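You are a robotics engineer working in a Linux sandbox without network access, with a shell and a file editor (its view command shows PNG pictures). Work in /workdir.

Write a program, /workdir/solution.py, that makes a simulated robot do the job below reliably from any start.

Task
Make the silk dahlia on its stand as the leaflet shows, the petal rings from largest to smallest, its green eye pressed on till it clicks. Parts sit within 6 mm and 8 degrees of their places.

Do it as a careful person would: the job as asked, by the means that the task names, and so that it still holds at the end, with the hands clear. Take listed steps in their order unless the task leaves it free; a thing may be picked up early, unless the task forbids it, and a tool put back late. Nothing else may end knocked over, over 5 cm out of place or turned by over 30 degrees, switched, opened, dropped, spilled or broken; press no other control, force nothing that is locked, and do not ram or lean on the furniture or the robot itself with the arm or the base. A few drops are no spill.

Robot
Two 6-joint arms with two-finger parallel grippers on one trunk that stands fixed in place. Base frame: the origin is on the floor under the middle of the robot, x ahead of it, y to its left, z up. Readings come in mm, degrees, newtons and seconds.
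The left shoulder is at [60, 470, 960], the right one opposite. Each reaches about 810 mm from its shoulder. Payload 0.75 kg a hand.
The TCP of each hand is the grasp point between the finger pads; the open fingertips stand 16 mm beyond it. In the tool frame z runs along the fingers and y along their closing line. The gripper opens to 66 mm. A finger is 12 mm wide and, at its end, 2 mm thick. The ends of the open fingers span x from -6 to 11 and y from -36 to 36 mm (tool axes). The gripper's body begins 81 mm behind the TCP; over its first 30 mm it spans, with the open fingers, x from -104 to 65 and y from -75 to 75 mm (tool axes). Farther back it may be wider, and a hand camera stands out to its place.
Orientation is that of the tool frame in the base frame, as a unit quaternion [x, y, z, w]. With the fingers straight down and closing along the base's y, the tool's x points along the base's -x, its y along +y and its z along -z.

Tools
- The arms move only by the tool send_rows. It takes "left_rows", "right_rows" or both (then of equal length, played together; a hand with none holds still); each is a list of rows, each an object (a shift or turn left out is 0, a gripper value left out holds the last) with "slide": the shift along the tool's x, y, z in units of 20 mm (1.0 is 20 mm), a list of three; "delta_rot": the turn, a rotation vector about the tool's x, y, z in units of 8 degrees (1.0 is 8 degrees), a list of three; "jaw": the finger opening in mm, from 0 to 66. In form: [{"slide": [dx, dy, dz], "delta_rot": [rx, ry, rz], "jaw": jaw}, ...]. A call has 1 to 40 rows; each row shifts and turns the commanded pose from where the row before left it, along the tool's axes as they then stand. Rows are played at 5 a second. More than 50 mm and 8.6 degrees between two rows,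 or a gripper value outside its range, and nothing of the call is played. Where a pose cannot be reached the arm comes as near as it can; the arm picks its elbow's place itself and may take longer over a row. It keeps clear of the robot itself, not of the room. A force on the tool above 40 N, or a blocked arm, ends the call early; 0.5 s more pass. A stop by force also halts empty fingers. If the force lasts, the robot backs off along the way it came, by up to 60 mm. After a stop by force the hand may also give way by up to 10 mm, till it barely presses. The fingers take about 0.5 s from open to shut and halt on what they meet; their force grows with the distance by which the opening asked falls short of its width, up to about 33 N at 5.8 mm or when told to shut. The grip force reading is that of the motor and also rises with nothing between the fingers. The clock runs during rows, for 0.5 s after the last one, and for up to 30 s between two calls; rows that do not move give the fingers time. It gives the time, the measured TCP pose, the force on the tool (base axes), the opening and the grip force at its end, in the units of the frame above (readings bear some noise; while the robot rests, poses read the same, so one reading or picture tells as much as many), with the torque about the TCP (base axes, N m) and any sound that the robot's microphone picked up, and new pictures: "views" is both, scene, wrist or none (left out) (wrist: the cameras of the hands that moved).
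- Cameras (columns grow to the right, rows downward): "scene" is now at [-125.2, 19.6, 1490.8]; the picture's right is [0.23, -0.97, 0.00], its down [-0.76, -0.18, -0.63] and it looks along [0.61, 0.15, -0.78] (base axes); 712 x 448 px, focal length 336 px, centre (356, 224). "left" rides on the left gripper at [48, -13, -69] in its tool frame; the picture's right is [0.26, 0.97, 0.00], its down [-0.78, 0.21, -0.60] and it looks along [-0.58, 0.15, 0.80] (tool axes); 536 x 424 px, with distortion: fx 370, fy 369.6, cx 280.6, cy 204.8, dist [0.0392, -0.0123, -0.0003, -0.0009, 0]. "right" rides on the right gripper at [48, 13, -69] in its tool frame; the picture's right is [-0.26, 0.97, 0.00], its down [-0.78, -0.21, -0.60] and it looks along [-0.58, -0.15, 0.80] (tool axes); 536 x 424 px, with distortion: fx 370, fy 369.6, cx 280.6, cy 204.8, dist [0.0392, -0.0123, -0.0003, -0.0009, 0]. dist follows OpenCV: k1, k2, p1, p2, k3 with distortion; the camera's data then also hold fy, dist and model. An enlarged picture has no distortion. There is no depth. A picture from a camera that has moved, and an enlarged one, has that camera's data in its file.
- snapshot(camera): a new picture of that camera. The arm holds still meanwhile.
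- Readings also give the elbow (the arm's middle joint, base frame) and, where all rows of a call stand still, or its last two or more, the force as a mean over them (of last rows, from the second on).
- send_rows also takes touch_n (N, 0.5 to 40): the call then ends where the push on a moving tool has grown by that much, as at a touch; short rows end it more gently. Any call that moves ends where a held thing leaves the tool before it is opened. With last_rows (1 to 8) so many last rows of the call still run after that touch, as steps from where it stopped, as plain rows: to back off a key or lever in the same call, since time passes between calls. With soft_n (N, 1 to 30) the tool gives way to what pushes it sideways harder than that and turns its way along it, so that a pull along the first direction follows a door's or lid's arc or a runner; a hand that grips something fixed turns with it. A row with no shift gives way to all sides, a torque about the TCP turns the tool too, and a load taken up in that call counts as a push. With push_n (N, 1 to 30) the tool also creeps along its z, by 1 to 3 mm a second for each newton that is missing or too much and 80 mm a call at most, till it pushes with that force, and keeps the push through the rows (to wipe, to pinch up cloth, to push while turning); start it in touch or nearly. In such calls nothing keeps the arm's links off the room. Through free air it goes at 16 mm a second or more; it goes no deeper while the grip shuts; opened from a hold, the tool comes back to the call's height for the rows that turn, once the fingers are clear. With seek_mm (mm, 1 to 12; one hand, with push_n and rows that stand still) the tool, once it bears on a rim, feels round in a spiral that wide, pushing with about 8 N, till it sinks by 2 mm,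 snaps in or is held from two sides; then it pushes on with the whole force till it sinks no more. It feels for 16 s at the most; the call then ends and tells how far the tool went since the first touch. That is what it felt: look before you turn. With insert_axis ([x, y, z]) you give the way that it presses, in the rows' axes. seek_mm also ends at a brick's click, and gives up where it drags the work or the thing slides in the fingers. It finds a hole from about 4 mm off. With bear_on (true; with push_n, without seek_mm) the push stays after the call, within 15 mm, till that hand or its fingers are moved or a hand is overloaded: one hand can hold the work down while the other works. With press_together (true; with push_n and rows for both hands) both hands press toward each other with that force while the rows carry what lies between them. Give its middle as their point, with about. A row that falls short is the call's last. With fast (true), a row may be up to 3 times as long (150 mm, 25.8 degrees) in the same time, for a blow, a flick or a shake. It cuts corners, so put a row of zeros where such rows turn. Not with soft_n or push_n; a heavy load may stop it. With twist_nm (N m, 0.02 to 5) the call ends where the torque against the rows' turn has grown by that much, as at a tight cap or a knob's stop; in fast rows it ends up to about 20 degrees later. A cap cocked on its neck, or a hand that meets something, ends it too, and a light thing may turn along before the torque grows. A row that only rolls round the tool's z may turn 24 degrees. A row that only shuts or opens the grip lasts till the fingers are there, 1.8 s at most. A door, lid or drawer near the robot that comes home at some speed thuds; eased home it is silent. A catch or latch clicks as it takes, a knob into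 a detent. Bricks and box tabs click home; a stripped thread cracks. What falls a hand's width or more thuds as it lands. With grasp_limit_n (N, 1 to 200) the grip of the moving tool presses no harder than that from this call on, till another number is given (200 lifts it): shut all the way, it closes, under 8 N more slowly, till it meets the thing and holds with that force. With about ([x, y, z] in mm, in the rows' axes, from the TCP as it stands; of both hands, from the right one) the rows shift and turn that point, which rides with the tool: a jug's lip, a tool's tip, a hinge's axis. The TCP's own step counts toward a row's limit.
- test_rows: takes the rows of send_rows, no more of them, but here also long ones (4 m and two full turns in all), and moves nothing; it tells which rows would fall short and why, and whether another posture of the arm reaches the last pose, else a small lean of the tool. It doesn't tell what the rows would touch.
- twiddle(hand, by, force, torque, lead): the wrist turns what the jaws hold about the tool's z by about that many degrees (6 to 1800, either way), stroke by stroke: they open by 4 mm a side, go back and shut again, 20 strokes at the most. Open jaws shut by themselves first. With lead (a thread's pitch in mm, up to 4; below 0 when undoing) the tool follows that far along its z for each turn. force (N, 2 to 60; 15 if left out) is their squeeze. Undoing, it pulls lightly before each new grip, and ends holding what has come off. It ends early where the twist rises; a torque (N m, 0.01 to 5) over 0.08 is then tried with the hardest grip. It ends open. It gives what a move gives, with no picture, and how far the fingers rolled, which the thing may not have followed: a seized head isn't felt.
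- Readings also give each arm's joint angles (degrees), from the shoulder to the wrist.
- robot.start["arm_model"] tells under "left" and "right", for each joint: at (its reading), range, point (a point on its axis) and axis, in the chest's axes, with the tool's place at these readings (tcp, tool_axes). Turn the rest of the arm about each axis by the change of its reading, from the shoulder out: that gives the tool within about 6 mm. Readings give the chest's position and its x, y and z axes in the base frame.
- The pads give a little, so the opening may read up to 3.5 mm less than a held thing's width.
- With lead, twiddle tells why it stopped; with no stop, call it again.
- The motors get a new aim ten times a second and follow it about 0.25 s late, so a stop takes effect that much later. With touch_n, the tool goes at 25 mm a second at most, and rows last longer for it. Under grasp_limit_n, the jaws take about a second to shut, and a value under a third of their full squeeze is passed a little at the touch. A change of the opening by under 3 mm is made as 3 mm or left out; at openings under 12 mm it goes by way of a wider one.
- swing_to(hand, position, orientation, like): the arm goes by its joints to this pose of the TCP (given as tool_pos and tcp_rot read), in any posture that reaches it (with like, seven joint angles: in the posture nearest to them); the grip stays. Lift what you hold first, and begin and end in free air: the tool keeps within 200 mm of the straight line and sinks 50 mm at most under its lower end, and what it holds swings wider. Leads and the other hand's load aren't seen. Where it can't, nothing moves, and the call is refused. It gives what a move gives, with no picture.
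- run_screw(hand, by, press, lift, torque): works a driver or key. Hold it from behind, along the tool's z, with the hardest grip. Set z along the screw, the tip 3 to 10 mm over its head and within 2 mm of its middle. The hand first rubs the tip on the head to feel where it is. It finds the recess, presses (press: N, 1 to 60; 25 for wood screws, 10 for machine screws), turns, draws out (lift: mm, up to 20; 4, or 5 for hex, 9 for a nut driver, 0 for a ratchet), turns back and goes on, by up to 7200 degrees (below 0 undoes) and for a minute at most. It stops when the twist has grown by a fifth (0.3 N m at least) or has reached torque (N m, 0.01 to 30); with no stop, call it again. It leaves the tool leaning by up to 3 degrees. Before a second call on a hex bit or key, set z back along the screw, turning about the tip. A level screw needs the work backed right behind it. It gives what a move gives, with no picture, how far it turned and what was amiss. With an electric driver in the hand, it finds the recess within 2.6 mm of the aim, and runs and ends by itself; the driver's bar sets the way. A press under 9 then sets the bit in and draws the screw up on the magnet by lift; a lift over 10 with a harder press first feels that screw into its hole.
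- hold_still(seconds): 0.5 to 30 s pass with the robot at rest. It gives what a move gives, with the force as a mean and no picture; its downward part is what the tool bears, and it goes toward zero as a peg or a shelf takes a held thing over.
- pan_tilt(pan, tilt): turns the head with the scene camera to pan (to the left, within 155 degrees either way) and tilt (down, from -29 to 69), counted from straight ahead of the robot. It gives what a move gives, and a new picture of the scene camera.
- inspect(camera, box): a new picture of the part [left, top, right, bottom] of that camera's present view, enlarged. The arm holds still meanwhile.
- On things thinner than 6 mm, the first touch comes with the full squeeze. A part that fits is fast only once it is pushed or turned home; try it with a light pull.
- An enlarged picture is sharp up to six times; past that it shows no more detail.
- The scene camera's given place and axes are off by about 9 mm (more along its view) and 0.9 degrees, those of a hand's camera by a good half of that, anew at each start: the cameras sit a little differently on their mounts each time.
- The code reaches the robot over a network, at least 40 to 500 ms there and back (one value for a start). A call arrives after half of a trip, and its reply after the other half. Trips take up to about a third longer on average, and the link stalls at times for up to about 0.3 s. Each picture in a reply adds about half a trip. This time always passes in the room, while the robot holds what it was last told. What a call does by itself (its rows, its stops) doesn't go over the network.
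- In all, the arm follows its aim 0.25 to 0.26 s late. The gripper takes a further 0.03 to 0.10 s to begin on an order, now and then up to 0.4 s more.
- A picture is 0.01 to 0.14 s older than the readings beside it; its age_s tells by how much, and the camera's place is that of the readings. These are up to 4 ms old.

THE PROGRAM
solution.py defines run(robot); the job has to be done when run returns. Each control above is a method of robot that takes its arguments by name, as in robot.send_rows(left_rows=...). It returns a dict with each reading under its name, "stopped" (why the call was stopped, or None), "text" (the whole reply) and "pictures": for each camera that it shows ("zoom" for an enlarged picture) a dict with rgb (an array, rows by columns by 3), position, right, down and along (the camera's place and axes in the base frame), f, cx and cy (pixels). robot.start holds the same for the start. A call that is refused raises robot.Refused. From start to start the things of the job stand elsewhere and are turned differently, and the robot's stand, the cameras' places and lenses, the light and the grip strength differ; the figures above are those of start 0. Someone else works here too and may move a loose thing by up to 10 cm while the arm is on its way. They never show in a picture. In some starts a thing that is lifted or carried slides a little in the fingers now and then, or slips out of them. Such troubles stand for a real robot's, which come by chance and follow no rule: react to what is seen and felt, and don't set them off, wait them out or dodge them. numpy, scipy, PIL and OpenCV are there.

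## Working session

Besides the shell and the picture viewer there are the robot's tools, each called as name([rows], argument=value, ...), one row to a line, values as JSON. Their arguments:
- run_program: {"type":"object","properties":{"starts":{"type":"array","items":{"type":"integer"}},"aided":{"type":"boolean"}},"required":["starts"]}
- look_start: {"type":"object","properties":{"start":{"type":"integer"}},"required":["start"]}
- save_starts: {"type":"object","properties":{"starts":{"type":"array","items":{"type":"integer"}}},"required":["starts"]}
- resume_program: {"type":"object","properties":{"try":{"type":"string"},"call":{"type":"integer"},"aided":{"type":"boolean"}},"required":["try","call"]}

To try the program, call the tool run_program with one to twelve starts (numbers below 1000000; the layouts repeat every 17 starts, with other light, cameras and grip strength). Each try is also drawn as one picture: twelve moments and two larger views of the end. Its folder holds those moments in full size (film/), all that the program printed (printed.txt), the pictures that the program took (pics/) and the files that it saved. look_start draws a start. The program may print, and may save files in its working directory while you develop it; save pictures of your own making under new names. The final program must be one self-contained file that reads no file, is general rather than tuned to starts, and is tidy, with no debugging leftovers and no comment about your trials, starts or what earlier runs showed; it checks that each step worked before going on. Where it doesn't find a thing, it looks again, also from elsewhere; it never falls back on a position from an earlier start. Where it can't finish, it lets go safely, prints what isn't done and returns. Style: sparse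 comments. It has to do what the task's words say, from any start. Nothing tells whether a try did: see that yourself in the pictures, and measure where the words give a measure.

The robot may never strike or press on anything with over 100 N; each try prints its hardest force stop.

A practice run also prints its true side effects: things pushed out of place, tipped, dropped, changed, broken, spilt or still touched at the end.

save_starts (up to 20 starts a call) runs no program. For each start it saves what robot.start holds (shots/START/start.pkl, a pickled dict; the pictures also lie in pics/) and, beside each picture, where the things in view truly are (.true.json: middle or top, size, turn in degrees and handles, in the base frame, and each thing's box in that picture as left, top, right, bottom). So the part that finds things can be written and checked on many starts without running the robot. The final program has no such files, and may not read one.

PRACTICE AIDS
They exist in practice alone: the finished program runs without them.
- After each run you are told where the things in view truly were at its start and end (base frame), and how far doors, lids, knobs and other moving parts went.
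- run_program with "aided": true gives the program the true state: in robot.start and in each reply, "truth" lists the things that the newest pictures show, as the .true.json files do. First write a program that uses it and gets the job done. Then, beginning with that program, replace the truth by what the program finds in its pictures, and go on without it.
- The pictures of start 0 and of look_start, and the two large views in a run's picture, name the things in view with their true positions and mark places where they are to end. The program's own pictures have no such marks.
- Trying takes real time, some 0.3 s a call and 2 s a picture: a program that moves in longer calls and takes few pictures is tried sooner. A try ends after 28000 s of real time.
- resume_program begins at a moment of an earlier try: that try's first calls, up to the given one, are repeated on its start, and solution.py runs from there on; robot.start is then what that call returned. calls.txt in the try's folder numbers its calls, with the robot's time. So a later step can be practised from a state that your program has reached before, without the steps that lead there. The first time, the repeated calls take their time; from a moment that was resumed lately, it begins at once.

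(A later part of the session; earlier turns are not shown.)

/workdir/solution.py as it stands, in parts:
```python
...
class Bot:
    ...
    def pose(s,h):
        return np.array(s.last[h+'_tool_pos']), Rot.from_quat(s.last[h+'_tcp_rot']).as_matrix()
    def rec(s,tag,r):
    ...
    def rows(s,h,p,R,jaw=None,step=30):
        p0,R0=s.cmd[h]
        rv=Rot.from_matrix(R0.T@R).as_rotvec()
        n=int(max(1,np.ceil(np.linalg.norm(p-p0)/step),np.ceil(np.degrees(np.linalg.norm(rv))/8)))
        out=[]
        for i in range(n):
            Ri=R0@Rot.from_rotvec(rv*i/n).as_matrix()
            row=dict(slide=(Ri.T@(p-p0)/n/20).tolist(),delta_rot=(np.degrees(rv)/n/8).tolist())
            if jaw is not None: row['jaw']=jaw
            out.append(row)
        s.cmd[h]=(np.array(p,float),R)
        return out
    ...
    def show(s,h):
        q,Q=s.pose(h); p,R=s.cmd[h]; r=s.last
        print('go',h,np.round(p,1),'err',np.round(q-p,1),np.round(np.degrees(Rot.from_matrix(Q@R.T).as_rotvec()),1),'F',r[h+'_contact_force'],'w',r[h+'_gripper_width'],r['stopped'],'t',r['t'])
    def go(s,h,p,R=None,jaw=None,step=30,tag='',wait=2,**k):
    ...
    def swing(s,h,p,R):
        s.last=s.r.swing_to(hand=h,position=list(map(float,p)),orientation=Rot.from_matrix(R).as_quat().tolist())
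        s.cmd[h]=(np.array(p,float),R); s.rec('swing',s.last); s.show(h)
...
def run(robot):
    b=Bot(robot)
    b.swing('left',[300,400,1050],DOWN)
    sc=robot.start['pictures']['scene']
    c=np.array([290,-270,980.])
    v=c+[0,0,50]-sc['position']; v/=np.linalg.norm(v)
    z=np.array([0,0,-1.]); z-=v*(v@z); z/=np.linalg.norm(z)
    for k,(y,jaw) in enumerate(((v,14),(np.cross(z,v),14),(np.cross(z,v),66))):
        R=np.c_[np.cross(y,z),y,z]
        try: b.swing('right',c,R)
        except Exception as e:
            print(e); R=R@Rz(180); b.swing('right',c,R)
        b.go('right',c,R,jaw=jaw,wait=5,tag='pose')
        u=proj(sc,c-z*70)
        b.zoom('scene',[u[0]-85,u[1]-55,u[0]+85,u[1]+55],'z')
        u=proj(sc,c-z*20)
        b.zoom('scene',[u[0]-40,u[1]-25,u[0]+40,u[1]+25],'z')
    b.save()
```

View /tmp/m.png

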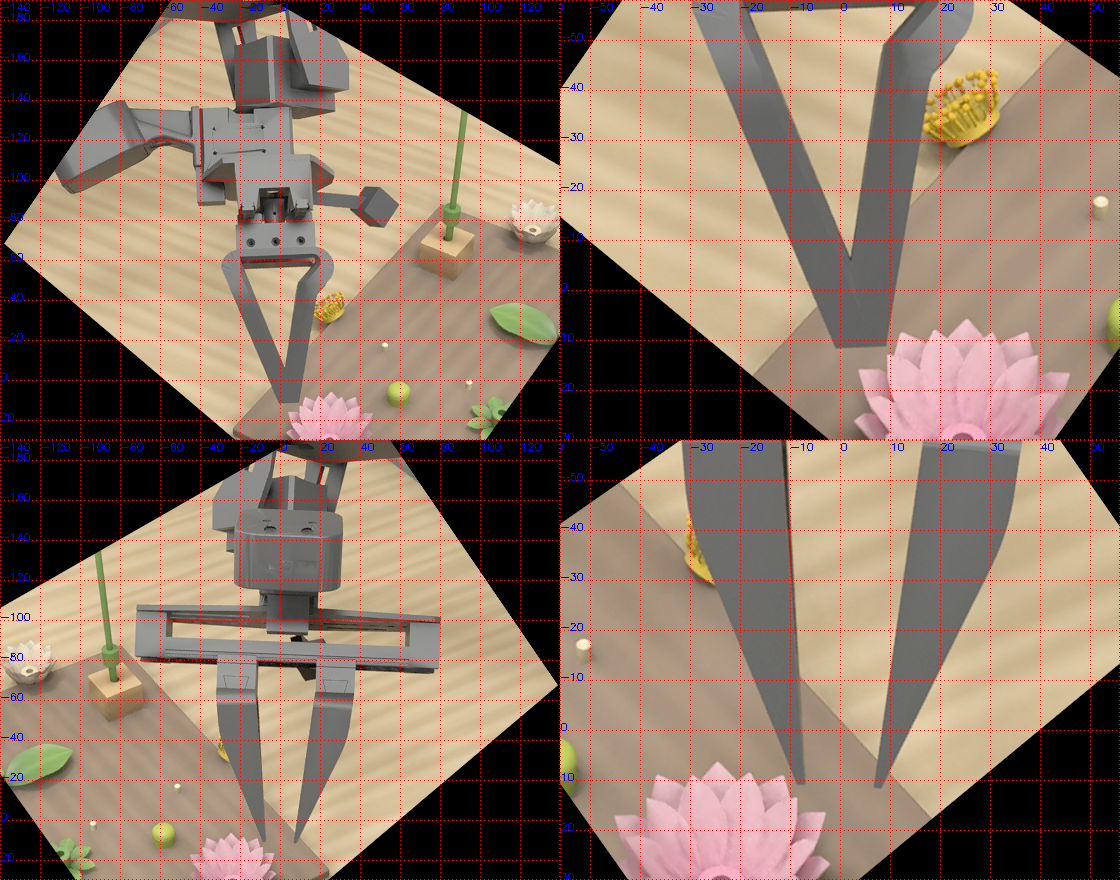

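```bash
cd /workdir; mkdir -p src
cat > src/a_motion.py <<'EOF'
import cv2
import numpy as np
from scipy import ndimage
from scipy.optimize import least_squares
from scipy.spatial.transform import Rotation

UP = np.array([0.0, 0.0, 1.0])
HANDS = ("left", "right")


class Trouble(Exception):
    """A step did not work."""


def unit(v):
    v = np.asarray(v, float)
    return v / np.linalg.norm(v, axis=-1, keepdims=True)


def norm(v):
    return np.linalg.norm(v, axis=-1)


def turn(vector):
    return Rotation.from_rotvec(vector, degrees=True).as_matrix()


def turn_of(matrix):
    return Rotation.from_matrix(matrix).as_rotvec(degrees=True)


def angle(a, b):
    return np.degrees(np.arccos(np.clip(np.sum(unit(a) * unit(b), -1), -1, 1)))


def turn_onto(a, b):
    axis = np.cross(a, b)
    return turn(unit(axis) * angle(a, b)) if norm(axis) > 1e-9 else np.eye(3)


def heading(degrees):
    a = np.radians(degrees)
    return np.stack([np.cos(a), np.sin(a), np.zeros_like(a)], -1)


def across(v, axis):
    return v - np.sum(v * axis, -1, keepdims=True) * axis


def cross_axes(axis):
    u = unit(np.cross(axis, [0, 1, 0] if abs(axis[1]) < 0.9 else [1, 0, 0]))
    return u, np.cross(axis, u)


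def leaning(axis, toward, lean):
    """Tool axes with the fingers leaning off -axis and the hand camera on top."""
    toward = unit(across(toward, axis))
    c, s = np.cos(np.radians(lean)), np.sin(np.radians(lean))
    x, z = toward * c + axis * s, toward * s - axis * c
    return np.stack([x, np.cross(z, x), z], -1)


class Arm:
    """Kinematics, and moves that allow for the sag and friction of the joints."""

    LOW = np.array([-170, -100, 16, -168, -100, -170.0])
    HIGH = np.array([170, 67, 170, 168, 120, 170.0])

    def __init__(self, robot, hand):
        self.robot, self.hand = robot, hand
        model = robot.start["arm_model"][hand]
        points = np.array(model["point"]) + robot.start["chest position"]
        tcp = np.array(model["tcp"]) + robot.start["chest position"]
        self.shoulder = points[1]
        self.links = norm(np.diff([points[1], points[3], points[5], tcp], axis=0))
        self.crook = np.degrees(np.arctan2(60, 300))
        self.signs = np.array([-1, 1, 1, -1, 1, -1] if hand == "left" else [1] * 6)
        self.side = 1 if hand == "left" else -1
        self.read(robot.start)
        self.aim = self.q.copy()
        self.fix = np.zeros((6, 2))
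        self.doubt = np.tile(np.diag([0.3, 0.15]) ** 2, (6, 1, 1))

    def read(self, reply):
        name = self.hand + "_"
        self.reply = reply
        self.p = np.array(reply[name + "tool_pos"], float)
        self.R = Rotation.from_quat(reply[name + "tcp_rot"]).as_matrix()
        self.width = reply[name + "gripper_width"]
        self.force = np.array(reply[name + "contact_force"], float)
        joints = np.array(reply[name + "joint angles"])[[0, 1, 3, 4, 5, 6]] * self.signs
        self.q = self.ik(self.p, self.R, joints)

    def chain(self, q):
        """Elbow, wrist, TCP and tool axes."""
        q = np.asarray(q, float)
        out = heading(q[..., 0])
        upper, fore = np.radians(q[..., 1:2] + self.crook), np.radians(q[..., 1:2] + q[..., 2:3])
        elbow = self.shoulder + self.links[0] * (out * np.sin(upper) + UP * np.cos(upper))
        wrist = elbow + self.links[1] * (out * np.sin(fore) + UP * np.cos(fore))
        R = self.forearm(q[..., 0], q[..., 1] + q[..., 2])
        R = R @ Rotation.from_euler("ZYZ", q[..., 3:], degrees=True).as_matrix()
        return elbow, wrist, wrist + self.links[2] * R[..., 2], R

    @staticmethod
    def forearm(waist, slope):
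        return Rotation.from_euler("ZY", np.stack([waist, slope], -1), degrees=True).as_matrix()

    def fk(self, q):
        return self.chain(q)[2:]

    def ik(self, p, R, near=None):
        """Joint angles, elbow up; out of reach the elbow comes out straight."""
        a, b, c = self.links
        w = p - c * R[..., 2] - self.shoulder
        far = np.minimum(norm(w), a + b - 1e-6)
        waist = np.degrees(np.arctan2(w[..., 1], w[..., 0]))
        slope = np.degrees(np.arctan2(norm(w[..., :2]), w[..., 2]))
        upper = slope - np.degrees(np.arccos(np.clip((a * a + far * far - b * b) / (2 * a * far), -1, 1)))
        fore = slope + np.degrees(np.arccos(np.clip((b * b + far * far - a * a) / (2 * b * far), -1, 1)))
        M = np.swapaxes(self.forearm(waist, fore), -1, -2) @ R
        wrist = np.degrees([np.arctan2(M[..., 1, 2], M[..., 0, 2]), np.arccos(np.clip(M[..., 2, 2], -1, 1)),
                            np.arctan2(M[..., 2, 1], -M[..., 2, 0])])
        q = np.stack([waist, upper - self.crook, fore - upper + self.crook, *wrist], -1)
        if near is None:
            return q
        both = np.array([q, q * [1, 1, 1, 1, -1, 1] + [0, 0, 0, 180, 0, 180]])
        both = near + (both - near + 180) % 360 - 180
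        return both[np.argmin(norm(both - near))]

    def margin(self, q):
        return np.minimum(q - self.LOW, self.HIGH - q).min(-1)

    def slack(self, q):
        """Sag and half the friction band of each joint, in degrees of command."""
        load = norm((self.chain(q)[1] - self.shoulder)[:2]) / 420
        sag = np.array([0, -load, -0.5 * np.sin(np.radians(q[1] + q[2])), 0, -0.05, 0])
        band = np.array([0.12, 0.35 + 0.38 * load, 0.43, 0.2, 0.2, 0.22])
        return sag + self.fix[:, 0], np.maximum(band + self.fix[:, 1], 0.03)

    def send(self, aims, jaw=None, rest=1, **options):
        rows = []
        p0, R0 = self.fk(self.aim)
        for aim in aims:
            p1, R1 = self.fk(aim)
            rows.append({"slide": (R0.T @ (p1 - p0) / 20).tolist(), "delta_rot": (turn_of(R0.T @ R1) / 8).tolist()})
            p0, R0, self.aim = p1, R1, np.array(aim)
        rows += [{} for _ in range(rest)]
        if jaw is not None:
            rows[0]["jaw"] = float(np.clip(jaw, 0, 66))
        for first in range(0, len(rows), 40):
            self.read(self.robot.send_rows(**{self.hand + "_rows": rows[first:first + 40]}, **options))
            if self.reply["stopped"]:
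                self.aim = self.q + self.slack(self.q)[0]
                self.doubt[:, 0, 0] += 1
                break
        return self.reply["stopped"]

    def follow(self, path, jaw=None, learn=True, **options):
        """Go through joint angles; each joint's command leads by its friction."""
        start, path = self.q, np.array(path)
        ways = np.diff(np.vstack([start, path]), axis=0)
        ways = np.clip(ways * len(path) / [0.03, 0.03, 0.04, 0.1, 0.1, 0.1], -1, 1)
        aims = []
        for q, way in zip([start, *path], [ways[0], *ways]):
            sag, band = self.slack(q)
            aims.append(q + sag + band * way)
        steps = [self.aim]
        for aim in aims:
            (p0, R0), (p1, R1) = self.fk(steps[-1]), self.fk(aim)
            parts = int(max(norm(p1 - p0) / 45, norm(turn_of(R0.T @ R1)) / 8.2)) + 1
            steps += list(np.linspace(steps[-1], aim, parts + 1)[1:])
        stopped = self.send(steps[1:], jaw, **options)
        if learn and not stopped:
            self.learn(path[-1] - self.q, ways[-1], norm(path[-1] - start))
        return stopped

    def learn(self, short, way, travel):
        noise = np.array([0.1, 0.1, 0.18, 0.4, 0.3, 0.4]) ** 2
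        for j in range(6):
            self.doubt[j] += np.diag([0.03 ** 2 + min(0.008 * travel, 0.3) ** 2, 0.01 ** 2])
            if abs(way[j]) == 1:
                h = np.array([1, way[j]])
                gain = self.doubt[j] @ h / (h @ self.doubt[j] @ h + noise[j])
                self.fix[j] += gain * np.clip(short[j], -2, 2)
                self.doubt[j] -= np.outer(gain, h @ self.doubt[j])

    def line(self, p, R, step):
        spin = turn_of(R @ self.R.T)
        count = int(max(norm(p - self.p) / step, norm(spin) / 6)) + 1
        path = [self.q]
        for s in np.arange(1, count + 1) / count:
            path.append(self.ik(self.p + (p - self.p) * s, turn(spin * s) @ self.R, path[-1]))
        return np.array(path[1:])

    def move(self, p, R=None, step=20, **options):
        path = self.line(np.asarray(p, float), self.R if R is None else R, step)
        if self.margin(path).min() < -3.5:
            raise Trouble("a pose is out of reach")
        return self.follow(path, **options)

    def settle(self, p, R, within, tries=4, point=np.zeros(3), step=10):
        """Bring a point of the tool to where the pose (p, R) has it."""
        goal = p + R @ point
        for _ in range(tries):
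            twisted = norm(turn_of(R @ self.R.T)) > 0.9
            if norm(self.p + self.R @ point - goal) < within and not twisted:
                return True
            axes = R if twisted else self.R
            self.move(goal - axes @ point, axes, step)
        return norm(self.p + self.R @ point - goal) < within

    def arc(self, start, goal):
        (p0, R0), (p1, R1) = self.fk(start), self.fk(goal)
        count = int(max(norm(p1 - p0) / 35, np.abs(goal - start).max() / 7)) + 1
        return np.linspace(start, goal, count + 1)[1:]

    def grip(self, jaw, **options):
        return self.send([], jaw, rest=2, **options)
EOF
cat > src/dev.py <<'EOF'


import pickle as _pickle, traceback as _tb, time as _time
class Spy:
    def __init__(s, robot):
        s._r = robot; s.start = robot.start; s.Refused = robot.Refused; s.log = []; s.tag = None; s.n = 0; s.truth = {}
        s.t = 0
    def __getattr__(s, name):
        f = getattr(s._r, name)
        def call(**k):
            s.n += 1
            r = f(**k)
            e = {a: b for a, b in r.items() if a not in ('pictures', 'arm_model')}
            e['pictures'] = {c: {**{a: b for a, b in p.items() if a != 'rgb'}, 'png': cv2.imencode('.jpg', p['rgb'][..., ::-1], [cv2.IMWRITE_JPEG_QUALITY, 96, cv2.IMWRITE_JPEG_SAMPLING_FACTOR, cv2.IMWRITE_JPEG_SAMPLING_FACTOR_444])[1]} for c, p in (r.get('pictures') or {}).items()}
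            s.t = r.get('t', s.t)
            s.log.append(dict(n=s.n, call=name, args=k, tag=s.tag, r=e))
            return r
        return call
    def save(s):
        _pickle.dump(dict(start=s.start, log=s.log), open('log.pkl', 'wb'))
np.set_printoptions(precision=2, suppress=True, linewidth=200)
_run = run
def run(robot):
    global SPY
    SPY = Spy(robot)
    try:
        _run(SPY)
    except Exception:
        print(_tb.format_exc())
    SPY.save()
    print('END calls', SPY.n, 'cpu', round(_time.process_time()))
EOF
cat > tools/logs.py <<'EOF'
import pickle, cv2, glob, numpy as np
def load(run):
    d=pickle.load(open(f'{run}/log.pkl','rb'))
    return d['start'], d['log']
def pic(e,cam=None):
    ps=e['r']['pictures']; p=dict(ps[cam] if cam else next(iter(ps.values())))
    p['rgb']=np.ascontiguousarray(cv2.imdecode(p['png'],1)[...,::-1]); return p
def last(start='*'): return sorted(glob.glob(f'runs/*_start{start}'))[-1]
def sheet(ims,cols=4,W=380,out='/tmp/m.png',labels=None):
    ims=[cv2.resize(m,(W,int(m.shape[0]*W/m.shape[1])),interpolation=cv2.INTER_AREA) for m in ims]
    H=max(m.shape[0] for m in ims); rows=(len(ims)+cols-1)//cols
    o=np.zeros((rows*H,cols*W,3),np.uint8)
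    for i,m in enumerate(ims):
        if m.ndim==2: m=np.dstack([m]*3)
        o[(i//cols)*H:(i//cols)*H+m.shape[0],(i%cols)*W:(i%cols+1)*W]=m
        if labels: cv2.putText(o,str(labels[i]),((i%cols)*W+2,(i//cols)*H+12),0,.42,(0,255,255),1,cv2.LINE_AA)
    cv2.imwrite(out,o[...,::-1])
EOF
cat > /tmp/exp.py <<'EOF'


def project(pic, P):
    d = np.asarray(P, float) - pic['position']; z = d @ pic['along']
    return np.stack([pic['cx'] + pic['f'] * (d @ pic['right']) / z, pic['cy'] + pic['f'] * (d @ pic['down']) / z], -1)

def run(robot):
    arms = {h: Arm(robot, h) for h in HANDS}
    for h, a in arms.items():
        a.follow(a.arc(a.q, np.array([0, -35, 115, 0, 90, 0.])))
        print(a.p, a.q)
    a = arms['right']
    R = leaning(UP, heading(55), 38); c = np.array([484, -150, 960.])
    a.follow(a.arc(a.q, a.ik(c + [0, 0, 50], R)))
    rng = np.random.default_rng(0)
    for i in range(25):
        g = c + rng.normal(size=3) * [15, 15, 5] + [0, 0, 25 * (i % 2)]
        out = []
        for k in range(4):
            a.move(g, R if k == 0 else a.R, 10); out.append(a.p - g)
        print(*np.round(out, 1), np.round(turn_of(R @ a.R.T), 1))
    print(a.fix)
    robot.tag = 'scene'
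    robot.pan_tilt(pan=0, tilt=52)
EOF
cat src/a_motion.py /tmp/exp.py src/dev.py > solution.py
```

```text
(no output)
```

run_program(starts=[13])

```text
start 13: the program ran to its end; ended at 173 s after 104 calls; force stops 0; side effects: none; picture: runs/011_start13/film.png
truly, at the start (base frame, mm): flower stand middle [378.0, 20.0, 760.0], turned -20.0 degrees; dahlia stem middle [502.0, -308.0, 837.0], turned -90.0 degrees; dahlia leaf collar middle [463.0, -190.0, 757.0], turned -90.0 degrees; dahlia leaf collar middle [579.0, -160.0, 751.0], turned 91.0 degrees; dahlia calyx middle [255.0, -353.0, 749.0], turned -8.0 degrees; petal ring middle [530.0, 423.0, 754.0], turned 68.0 degrees; petal ring middle [381.0, 241.0, 758.0], turned -79.0 degrees; petal ring middle [363.0, 373.0, 760.0], turned 116.0 degrees; petal ring middle [516.0, 252.0, 761.0], turned -79.0 degrees; petal ring middle [295.0, -112.0, 762.0], turned 135.0 degrees; petal ring middle [296.0, -227.0, 760.0], turned 45.0 degrees; stamen crown middle [536.0, -264.0, 755.0], turned 96.0 degrees; flower eye middle [310.0, -297.0, 755.0], turned 57.0 degrees; dahlia trimmings board middle [415.0, -230.0, 757.0], turned -90.0 degrees; dahlia parts board middle [419.0, 311.0, 747.0], turned -79.0 degrees
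truly, at the end (base frame, mm): flower stand middle [378.0, 20.0, 760.0], turned -20.0 degrees; dahlia stem middle [502.0, -308.0, 837.0], turned -90.0 degrees; dahlia leaf collar middle [463.0, -190.0, 757.0], turned -90.0 degrees; dahlia leaf collar middle [579.0, -160.0, 751.0], turned 91.0 degrees; dahlia calyx middle [255.0, -353.0, 749.0], turned -8.0 degrees; petal ring middle [530.0, 423.0, 754.0], turned 68.0 degrees; petal ring middle [381.0, 241.0, 758.0], turned -79.0 degrees; petal ring middle [363.0, 373.0, 760.0], turned 116.0 degrees; petal ring middle [516.0, 252.0, 761.0], turned -79.0 degrees; petal ring middle [295.0, -112.0, 762.0], turned 135.0 degrees; petal ring middle [296.0, -227.0, 760.0], turned 45.0 degrees; stamen crown middle [536.0, -264.0, 755.0], turned 96.0 degrees; flower eye middle [310.0, -297.0, 755.0], turned 57.0 degrees; dahlia trimmings board middle [415.0, -230.0, 757.0], turned -90.0 degrees; dahlia leaflet middle [739.0, 70.0, 873.0], turned -85.0 degrees; dahlia parts board middle [419.0, 311.0, 747.0], turned -79.0 degrees
[ 265.3  471.8 1098.2] [  1.88 -35.7  114.98  -1.38  90.08   1.86]
[ 264.9 -471.9 1100.3] [ -1.44 -36.08 114.86   0.97  89.99  -1.35]
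[-2.9  3.7  1.8] [-2.2  1.4 -0.1] [-1.   1.  -0.7] [-0.7  0.9 -0.1] [-0.3 -0.5 -0.4]
[-0.1  0.3 -4. ] [-0.2  0.2 -1.1] [-0.4  0.  -0.3] [-0.4  0.7  0.7] [ 0.1 -0.4 -0.5]
[ 0.8 -1.7 -0.2] [ 0.7 -0.2  0.2] [ 1.2 -0.1  1.3] [ 1.3 -0.1  1.1] [-0.3  0.1  0.3]
[-0.1 -0.3  0.1] [-0.1  0.2  0.9] [ 0.1  0.9 -0.1] [-1.7  0.5  1.2] [-0.5  0.2 -0.3]
[-0.3 -0.3  0. ] [-0.7 -0.4 -1.5] [-0.6 -0.2 -0.1] [-0.5 -0.   0.1] [ 0.  -0.2 -0.1]
[-0.2  0.3 -1.8] [ 0.3 -0.5 -0.1] [ 0.5 -0.8  0.2] [ 1.1 -0.3  0.7] [0.1 0.1 0. ]
[-0.8  0.6 -0.4] [-0.6  0.9 -0.2] [0.3 0.1 0.3] [0.3 0.1 0.5] [-0.1  0.1 -0.2]
[-0.7 -0.1  0.1] [ 0.5  0.1 -0.2] [ 0.5 -0.3 -0.2] [ 0.4 -0.3  0. ] [ 0.2 -0.   0. ]
[-0.2 -0.9 -0.7] [-1.1 -1.  -1.7] [-0.7 -0.4 -1.3] [-0.4  0.2 -0.7] [ 0.5  0.  -0. ]
[ 0.3 -0.1  0.1] [-0.4 -0.3 -0.2] [-0.5 -0.   0.1] [-0.6  0.2  0.5] [ 0.  0. -0.]
[-0.3  0.8  0.7] [-0.7  0.2 -0.1] [0.6 0.9 0.6] [ 0.1 -0.5  0.8] [ 0.2 -0.1 -0.2]
[-0.2 -0.9 -0.8] [ 0.3 -0.8 -0.9] [-0.  -0.4 -0.3] [ 0.6 -0.4  1. ] [-0.1 -0.3  0.5]
[-1.3  0.8 -0.8] [-0.8  0.8  0.1] [-0.3  1.1  0.2] [-0.5 -0.5 -0. ] [-0.4 -0.2 -0.7]
[-0.   0.4 -0.4] [-0.4 -0.  -0.4] [-0.3 -0.2  0.1] [-0.1 -0.1  0.3] [-0.  -0.3 -0.4]
[0.4 0.1 1.3] [ 0.3 -0.5 -0. ] [-0.6 -0.5 -0.4] [ 0.8 -0.6  0.4] [0.4 0.  0.2]
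[-0.1 -0.6  0.3] [ 0.1 -0.5  0.4] [ 0.5 -0.3 -1.1] [0.2 0.2 0.7] [0.6 0.  0.3]
[-0.4 -0.2  0.1] [ 0.1 -0.1 -0.1] [ 0.1  0.2 -0.9] [-0.1 -0.  -0.4] [ 0.5 -0.3 -0.1]
[-0.3  0.3  0.3] [-0.2  0.3 -1.1] [0.1 0.1 1.2] [-0.5 -0.2 -0.5] [-0.1  0.3 -0.3]
[ 0.  -0.9 -0.4] [ 0.2 -0.6 -0.5] [-0.1 -0.1 -0.4] [-0.3 -0.  -0. ] [ 0.2 -0.   0. ]
[ 0.4  0.1 -0.8] [0.2 0.3 2.6] [-0.1  0.9 -0.4] [-0.7  0.2 -1.3] [-0.   0.2 -0.4]
[-0.8  1.1 -0.3] [-0.7  0.5  0.6] [0.4 0.6 0.7] [ 0.6 -0.3 -0.2] [0.1 0.4 0.5]
[ 1.3 -0.5 -0. ] [ 0.3 -1.  -0. ] [ 0.7 -0.8  0.4] [ 0.  -0.6 -0.3] [-0.1  0.2  0.1]
[-1.2 -0.7 -0.4] [-0.5  0.1 -0.6] [0.  0.5 1. ] [0.1 0.6 0.7] [-0.3  0.3 -0.2]
[ 0.5 -0.5 -0.3] [-0.2 -0.1  0.3] [0.1 0.7 0.2] [-0.  -0.1 -0.4] [0.1 0.1 0. ]
[ 0.4 -0.7 -0.4] [1.3 0.5 2.3] [ 0.6  0.1 -0.4] [ 0.1  0.1 -0.6] [0.  0.4 0.2]
[[ 0.09  0.02]
 [ 0.92  0.03]
 [-0.12  0.06]
 [-0.22 -0.17]
 [ 0.03  0.03]
 [ 0.14 -0.23]]
END calls 104 cpu 1
```

```bash
cd /workdir; python3 - <<'EOF'
import sys; sys.path.insert(0,'tools')
from logs import *
st,L=load('runs/011_start13')
p=pic(L[-1],'scene'); cv2.imwrite('/tmp/m.png',cv2.resize(p['rgb'],None,fx=1.5,fy=1.5)[...,::-1])
import pickle
p=pickle.load(open('shots/0/start.pkl','rb'))['pictures']['scene']
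for uv in ((220,272),(712,390)):
    d=p['along']+p['right']*(uv[0]-p['cx'])/p['f']+p['down']*(uv[1]-p['cy'])/p['f']
    print([ (p['position']+d*(z-p['position'][2])/d[2]).round() for z in (800,833,860)])
EOF
```

```text
[array([201., 429., 800.]), array([186., 410., 833.]), array([173., 394., 860.])]
[array([ 183., -598.,  800.]), array([ 169., -568.,  833.]), array([ 157., -544.,  860.])]
```

View /tmp/m.png

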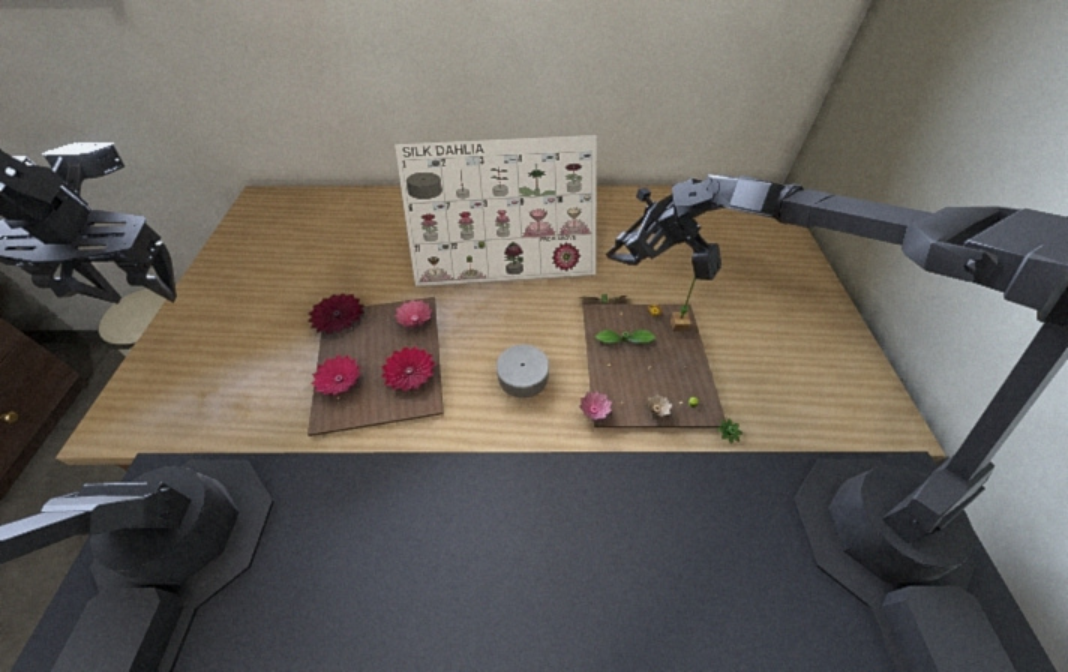

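```bash
cd /workdir; cat > src/b_plan.py <<'EOF'


TABLE = 740.0
PARK = np.array([0, -35, 115, 0, 90, 0.0])
TIP = np.array([0.0, 0.0, 16.0])
# The hand as balls in tool axes: x, y, z, radius.
HAND_BALLS = np.array(
    [(0, s * y, z, r) for s in (-1, 1) for y, z, r in ((20, -25, 19), (24, -52, 28), (28, -90, 28), (58, -90, 26))]
    + [(52, 0, -76, 27), (-84, 12, -112, 26), (-84, -12, -112, 26), (-50, 0, -115, 24), (0, 0, -92, 30),
       (0, 0, -130, 38), (0, 0, -165, 38), (0, 0, -200, 42)], float)


def clearance(arm, q, posts, load=0.0):
    """Least gap between the arm and the table, the platform or upright posts (x, y, radius, top)."""
    elbow, wrist, tcp, R = arm.chain(np.atleast_2d(q))
    balls = np.vstack([HAND_BALLS, [0, 0, 10, load]]) if load else HAND_BALLS
    hand = tcp[:, None] + np.einsum("nij,kj->nki", R, balls[:, :3])
    links = wrist[:, None] + (elbow - wrist)[:, None] * np.linspace(0.15, 1, 6)[:, None]
    points = np.concatenate([hand, links], 1)
    gap = points[..., 2] - TABLE - 8
    gap = np.minimum(gap, np.hypot(np.maximum(points[..., 0] - 180, 0), np.maximum(points[..., 2] - 836, 0)))
    for x, y, radius, top in [*posts, (*arm.shoulder[:2], 75, 1000)]:
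        aside, above = norm(points[..., :2] - [x, y]) - radius, points[..., 2] - top
        gap = np.minimum(gap, np.hypot(np.maximum(aside, 0), np.maximum(above, 0)) + np.minimum(np.maximum(aside, above), 0))
    return (gap - np.r_[balls[:, 3], [38] * 6]).min(1)


def rate_poses(arm, p, R, posts):
    """Joint angles and a cost for each pose; the cost is infinite where it can't be used."""
    q = arm.ik(p, R)
    gap, margin = clearance(arm, q, posts), arm.margin(q)
    cost = (np.maximum(25 - gap, 0) / 8) ** 2 + (np.maximum(14 - margin, 0) / 5) ** 2
    cost += (np.maximum(32 - q[:, 4], 0) / 7) ** 2 + (q[:, 3] / 70) ** 2
    return q, np.where((gap > 3) & (margin > 0) & (q[:, 4] > 12), cost, np.inf)


def route(arm, goal, posts, load=0.0):
    """A path of joint angles to the goal that keeps off the posts."""
    def lifted(q, height):
        p, R = arm.fk(q)
        path = [q]
        for z in np.arange(p[2] + 30, height + 30, 30):
            for pull in (0, 15, 30, 60):
                spot = np.r_[p[:2], min(z, height)] - heading(q[0]) * pull
                step = arm.ik(spot, R, path[-1])
                if arm.margin(step) > 0:
                    p = spot
                    path.append(step)
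                    break
        return path

    best = None
    for height in (0, 830, 880, 930, 980, 1020, 1060, 1100):
        rise, fall = lifted(arm.q, height), lifted(goal, height)[::-1]
        middle = arm.arc(rise[-1], fall[0])
        path = np.array([*rise[1:], *middle, *fall[1:]])
        ends = arm.fk(np.array([arm.q, goal]))[0]
        tcp = arm.fk(path)[0]
        away = np.minimum(norm(tcp[:, None] - ends).min(1), 100)
        allowed = np.minimum(clearance(arm, [arm.q, goal], posts, load).min() + 0.3 * away - 4, 25)
        spare = (clearance(arm, path, posts, load) - allowed).min()
        spare = min(spare, (tcp[:, 2] - np.minimum(ends[:, 2].min() + 0.6 * away - 5, 830)).min())
        if best is None or spare > best[0]:
            best = spare, path
        if spare >= 0:
            break
    return best[1]
EOF
sed -i 's/        self.aim = self.q.copy()\n        self.fix/XX/' src/a_motion.py
python3 - <<'EOF'
s=open('/workdir/src/a_motion.py').read()
s=s.replace("""        self.aim = self.q.copy()
        self.fix = np.zeros((6, 2))
""","""        self.fix = np.zeros((6, 2))
        self.aim = self.q + self.slack(self.q)[0]
""")
s=s.replace("""    def grip(self""","""    def swing(self, q):
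        p, R = self.fk(q)
        self.read(self.robot.swing_to(hand=self.hand, position=p.tolist(),
                                      orientation=Rotation.from_matrix(R).as_quat().tolist(),
                                      like=np.insert(q * self.signs, 2, 0).tolist()))
        self.aim = np.array(q, float)

    def grip(self""")
open('/workdir/src/a_motion.py','w').write(s)
EOF
cat > /tmp/exp.py <<'EOF'


def project(pic, P):
    d = np.asarray(P, float) - pic['position']; z = d @ pic['along']
    return np.stack([pic['cx'] + pic['f'] * (d @ pic['right']) / z, pic['cy'] + pic['f'] * (d @ pic['down']) / z], -1)

def run(robot):
    arms = {h: Arm(robot, h) for h in HANDS}
    for h, a in arms.items():
        a.swing(PARK); a.grip(40)
    robot.tag = 'scene'
    r = robot.pan_tilt(pan=0, tilt=50); sc = r['pictures']['scene']; T = r['truth']
    for y in (400, 130, -130, -400):
        u = project(sc, [[x, y + dy, 750] for x in (230, 760) for dy in (-160, 160)])
        robot.tag = 'tile'; robot.inspect(camera='scene', box=[*map(float, u.min(0)), *map(float, u.max(0))])
    posts = []
    for t in T:
        if 'stem' in t['name']: posts.append((*t['centre'][:2], 14, 930))
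        if 'stand' in t['name']: posts.append((*t['centre'][:2], 52, 780))
        if 'leaflet' in t['name']:
            for k in range(-3, 4): posts.append((*(np.array(t['centre']) + heading(t['yaw']) * 60 * k)[:2], 75, 1005))
    for h in HANDS:
        a = arms[h]; cam = np.array([48, -13 * a.side, -69.])
        for t in T:
            if 'board' in t['name'] or 'leaflet' in t['name']: continue
            c = np.array(t['centre'])
            if ('stand' not in t['name']) and (c[1] > 100) != (h == 'left'): continue
            if 'stand' in t['name']: c[2] = 780
            if 'stem' in t['name']: c[2] = 900
            for k, (lean, dist) in enumerate(((35, 95), (10, 60), (35, 32))):
                leans = np.repeat([lean, lean + 8, lean + 16, lean + 24], 72); az = np.tile(np.arange(0, 360, 5.), 4)
                R = np.array([leaning(UP, heading(z), l) for z, l in zip(az, leans)])
                p = c - R @ TIP + unit(R @ (cam - TIP)) * dist
                q, cost = rate_poses(a, p, R, posts)
                cost = cost + (leans - lean) / 3 + norm(q - a.q) / 100
                i = np.argmin(cost)
                if not np.isfinite(cost[i]): print('no pose', t['name'], k); continue
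                robot.tag = None
                st = a.follow(route(a, q[i], posts), rest=2)
                if st: print('stopped', st)
                if norm(a.p - p[i]) > 5: print(t['name'], k, q[i], a.p - p[i])
                robot.tag = (t, k, h, 'full')
                pic = robot.snapshot(camera=h)['pictures'][h]
                u = project(pic, c); half = min(370 * (t['size'][0] / 2 + 25) / (dist + 98), 160 if k == 0 else 90)
                robot.tag = (t, k, h, 'zoom')
                robot.inspect(camera=h, box=[float(v) for v in (max(u[0] - half * 1.26, 0), max(u[1] - half, 0), min(u[0] + half * 1.26, 536), min(u[1] + half, 424))])
        a.follow(route(a, PARK, posts))
EOF
cat src/a_motion.py src/b_plan.py /tmp/exp.py src/dev.py > solution.py
```

```text
(no output)
```

run_program(starts=[0,3], aided=true)

```text
start 0: the program ran to its end; ended at 184 s after 137 calls; force stops 0; side effects: none; picture: runs/012_start0/film.png
truly, at the start (base frame, mm): flower stand middle [484.0, -75.0, 760.0], turned 155.0 degrees; dahlia stem middle [652.0, -358.0, 837.0], turned -90.0 degrees; dahlia leaf collar middle [613.0, -240.0, 757.0], turned -90.0 degrees; dahlia leaf collar middle [710.0, -249.0, 757.0], turned 178.0 degrees; dahlia calyx middle [520.0, -244.0, 754.0], turned -176.0 degrees; petal ring middle [636.0, 403.0, 751.0], turned 94.0 degrees; petal ring middle [502.0, 157.0, 757.0], turned 125.0 degrees; petal ring middle [457.0, 392.0, 760.0], turned 159.0 degrees; petal ring middle [661.0, 165.0, 761.0], turned 29.0 degrees; petal ring middle [436.0, -332.0, 762.0], turned -141.0 degrees; petal ring middle [714.0, -317.0, 760.0], turned 15.0 degrees; stamen crown middle [552.0, -406.0, 752.0], turned 108.0 degrees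; flower eye middle [502.0, -316.0, 755.0], turned -178.0 degrees; dahlia trimmings board middle [565.0, -280.0, 757.0], turned -90.0 degrees; dahlia parts board middle [567.0, 278.0, 747.0], turned -93.0 degrees
truly, at the end (base frame, mm): flower stand middle [484.0, -75.0, 760.0], turned 155.0 degrees; dahlia stem middle [652.0, -358.0, 837.0], turned -90.0 degrees; dahlia leaf collar middle [613.0, -240.0, 757.0], turned -90.0 degrees; dahlia leaf collar middle [710.0, -249.0, 757.0], turned 178.0 degrees; dahlia calyx middle [520.0, -244.0, 754.0], turned -176.0 degrees; petal ring middle [636.0, 403.0, 751.0], turned 94.0 degrees; petal ring middle [502.0, 157.0, 757.0], turned 125.0 degrees; petal ring middle [457.0, 392.0, 760.0], turned 159.0 degrees; petal ring middle [661.0, 165.0, 761.0], turned 29.0 degrees; petal ring middle [436.0, -332.0, 762.0], turned -140.0 degrees; petal ring middle [714.0, -317.0, 760.0], turned 15.0 degrees; stamen crown middle [552.0, -406.0, 752.0], turned 108.0 degrees; flower eye middle [485.0, -367.0, 755.0], turned 178.0 degrees
petal ring 2 [-18.93  51.72  65.99  39.87  61.42  81.65] [3.68 0.59 4.92]
petal ring 1 [-37.29  45.34  64.69  10.25  72.39  74.39] [ 1.38  4.32 -2.24]
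dahlia leaf collar 0 [  25.14   54.34   46.95  -27.27   53.81 -128.44] [3.7  0.08 3.47]
dahlia calyx 2 [ 39.79  51.21  66.39 -33.48  78.03 -58.47] [-2.84  1.04 -4.08]
petal ring 0 [ 33.11  35.38  81.89 -20.15  91.85 -32.26] [ 0.83 -2.87  4.57]
petal ring 0 [ 26.03  56.18  46.9  -43.81  64.19 -98.63] [-1.68 -0.39 -6.15]
no pose petal ring 1
stamen crown 0 [ 22.65  39.54  76.3  -33.91  78.43 -61.09] [3.69 3.28 3.37]
END calls 137 cpu 4

start 3: the program ran to its end; ended at 173 s after 137 calls; force stops 0; side effects: none; picture: runs/012_start3/film.png
truly, at the start (base frame, mm): flower stand middle [493.0, 19.0, 760.0], turned -158.0 degrees; dahlia stem middle [552.0, -358.0, 837.0], turned -90.0 degrees; dahlia leaf collar middle [331.0, -362.0, 757.0], turned -92.0 degrees; dahlia leaf collar middle [609.0, -172.0, 757.0], turned 76.0 degrees; dahlia calyx middle [495.0, -223.0, 754.0], turned -100.0 degrees; petal ring middle [528.0, 413.0, 753.0], turned 37.0 degrees; petal ring middle [399.0, 179.0, 758.0], turned 96.0 degrees; petal ring middle [328.0, 416.0, 759.0], turned 157.0 degrees; petal ring middle [550.0, 214.0, 761.0], turned -90.0 degrees; petal ring middle [317.0, -190.0, 762.0], turned -174.0 degrees; petal ring middle [626.0, -331.0, 754.0], turned -90.0 degrees; stamen crown middle [555.0, -305.0, 755.0], turned 24.0 degrees; flower eye middle [477.0, -354.0, 755.0], turned -81.0 degrees; dahlia parts board middle [465.0, 290.0, 747.0], turned -90.0 degrees; dahlia trimmings board middle [465.0, -280.0, 757.0], turned -90.0 degrees; dahlia leaflet middle [772.0, 11.0, 873.0], turned -87.0 degrees
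truly, at the end (base frame, mm): flower stand middle [493.0, 19.0, 760.0], turned -158.0 degrees; dahlia stem middle [552.0, -358.0, 837.0], turned -90.0 degrees; dahlia leaf collar middle [331.0, -362.0, 757.0], turned -92.0 degrees; dahlia leaf collar middle [609.0, -172.0, 757.0], turned 76.0 degrees; dahlia calyx middle [495.0, -223.0, 754.0], turned -100.0 degrees; petal ring middle [528.0, 413.0, 753.0], turned 37.0 degrees; petal ring middle [399.0, 179.0, 758.0], turned 96.0 degrees; petal ring middle [328.0, 416.0, 759.0], turned 157.0 degrees; petal ring middle [550.0, 214.0, 761.0], turned -90.0 degrees; petal ring middle [317.0, -190.0, 762.0], turned -174.0 degrees; petal ring middle [626.0, -331.0, 754.0], turned -90.0 degrees; stamen crown middle [555.0, -305.0, 755.0], turned 24.0 degrees; flower eye middle [477.0, -354.0, 755.0], turned -81.0 degrees; dahlia parts board middle [465.0, 290.0, 747.0], turned -90.0 degrees
END calls 137 cpu 4
```

```bash
cd /workdir; python3 - <<'EOF'
import sys; sys.path.insert(0,'tools')
from logs import *
st,L=load('runs/012_start0')
E=[e for e in L if isinstance(e['tag'],tuple) and e['tag'][3]=='zoom' and e['call']=='inspect']
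E=[e for e in E if e['tag'][1]>0]
sheet([pic(e)['rgb'] for e in E],6,260,labels=[f"{e['n']} {e['tag'][0]['name'][-6:]} k{e['tag'][1]} t{e['tag'][0]['tilt']}" for e in E])
EOF
```

```text
(no output)
```

View /tmp/m.png

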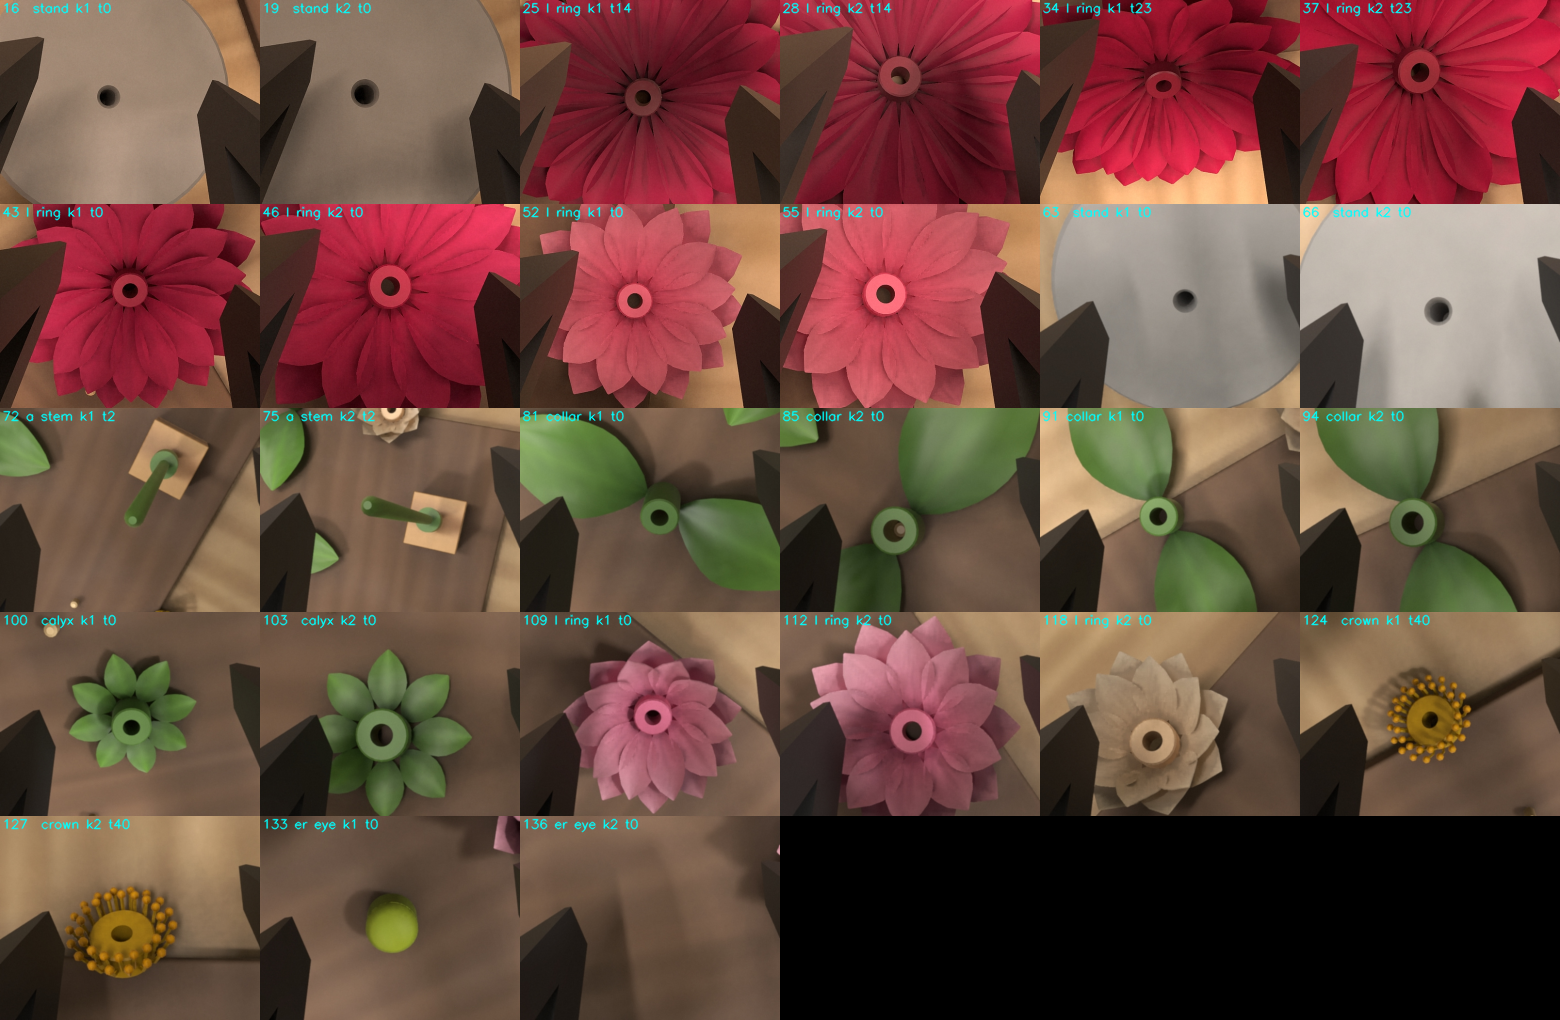

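```bash
cd /workdir; python3 - <<'EOF'
import sys; sys.path.insert(0,'tools')
from logs import *
st,L=load('runs/012_start0')
N={e['n']:e for e in L}
ims=[]
for n,(x,y) in {28:(120,76),34:(123,85),43:(130,86),55:(105,90),81:(139,110),100:(131,115),109:(133,105),118:(112,129),127:(122,118),75:(110,98),63:(144,96),133:(131,108)}.items():
    im=pic(N[n])['rgb']; x=int(x*536/260);y=int(y*536/260); r=62
    c=im[y-r:y+r,x-r:x+r]; c=(255*(c/c.max())**0.8).astype(np.uint8)
    ims.append(cv2.resize(c,None,fx=3,fy=3,interpolation=cv2.INTER_CUBIC))
sheet(ims,4,330)
EOF
```

```text
(no output)
```

View /tmp/m.png

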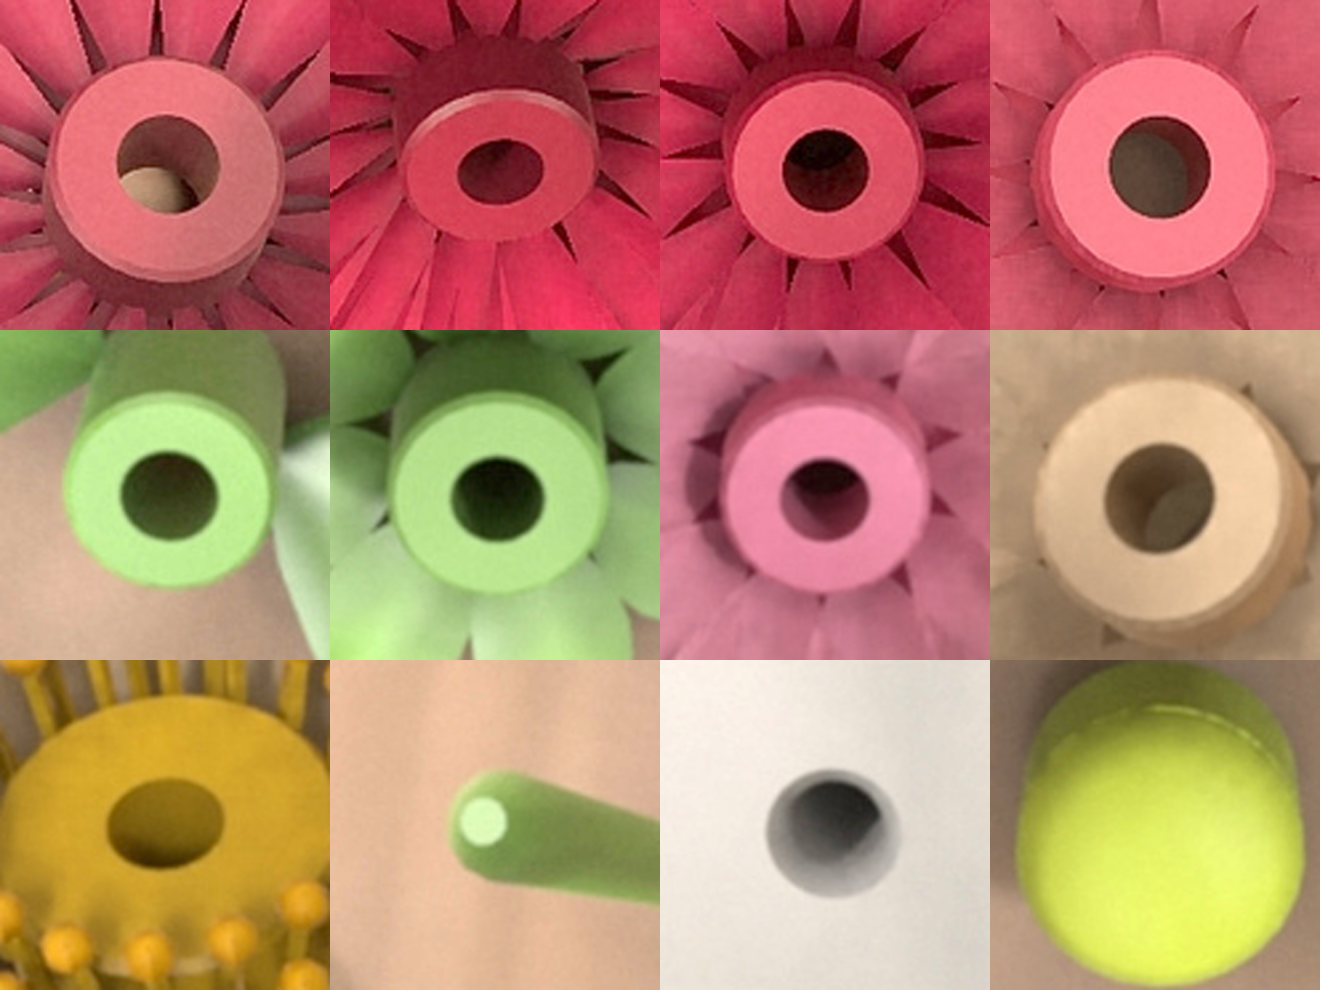

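```bash
cd /workdir; python3 - <<'EOF'
s=open('/tmp/exp.py').read()
s=s.replace("""        a.swing(PARK); a.grip(40)
""","""        a.swing(PARK)
        for jaw in (60, 16):
            robot.tag = None; a.grip(jaw); a.grip(jaw)
            robot.tag = ('finger', h, jaw, a.width, a.p, a.R)
            robot.snapshot(camera=h)
            robot.inspect(camera=h, box=[200, 100, 360, 226] if jaw < 20 else [110, 60, 450, 300])
        a.grip(50)
""")
s=s.replace("""        a.follow(route(a, PARK""","""                if k == 2 and 'stem' not in t['name']: pass
        a.follow(route(a, PARK""")
open('/tmp/exp.py','w').write(s)
EOF
cat src/a_motion.py src/b_plan.py /tmp/exp.py src/dev.py > solution.py
```

```text
(no output)
```

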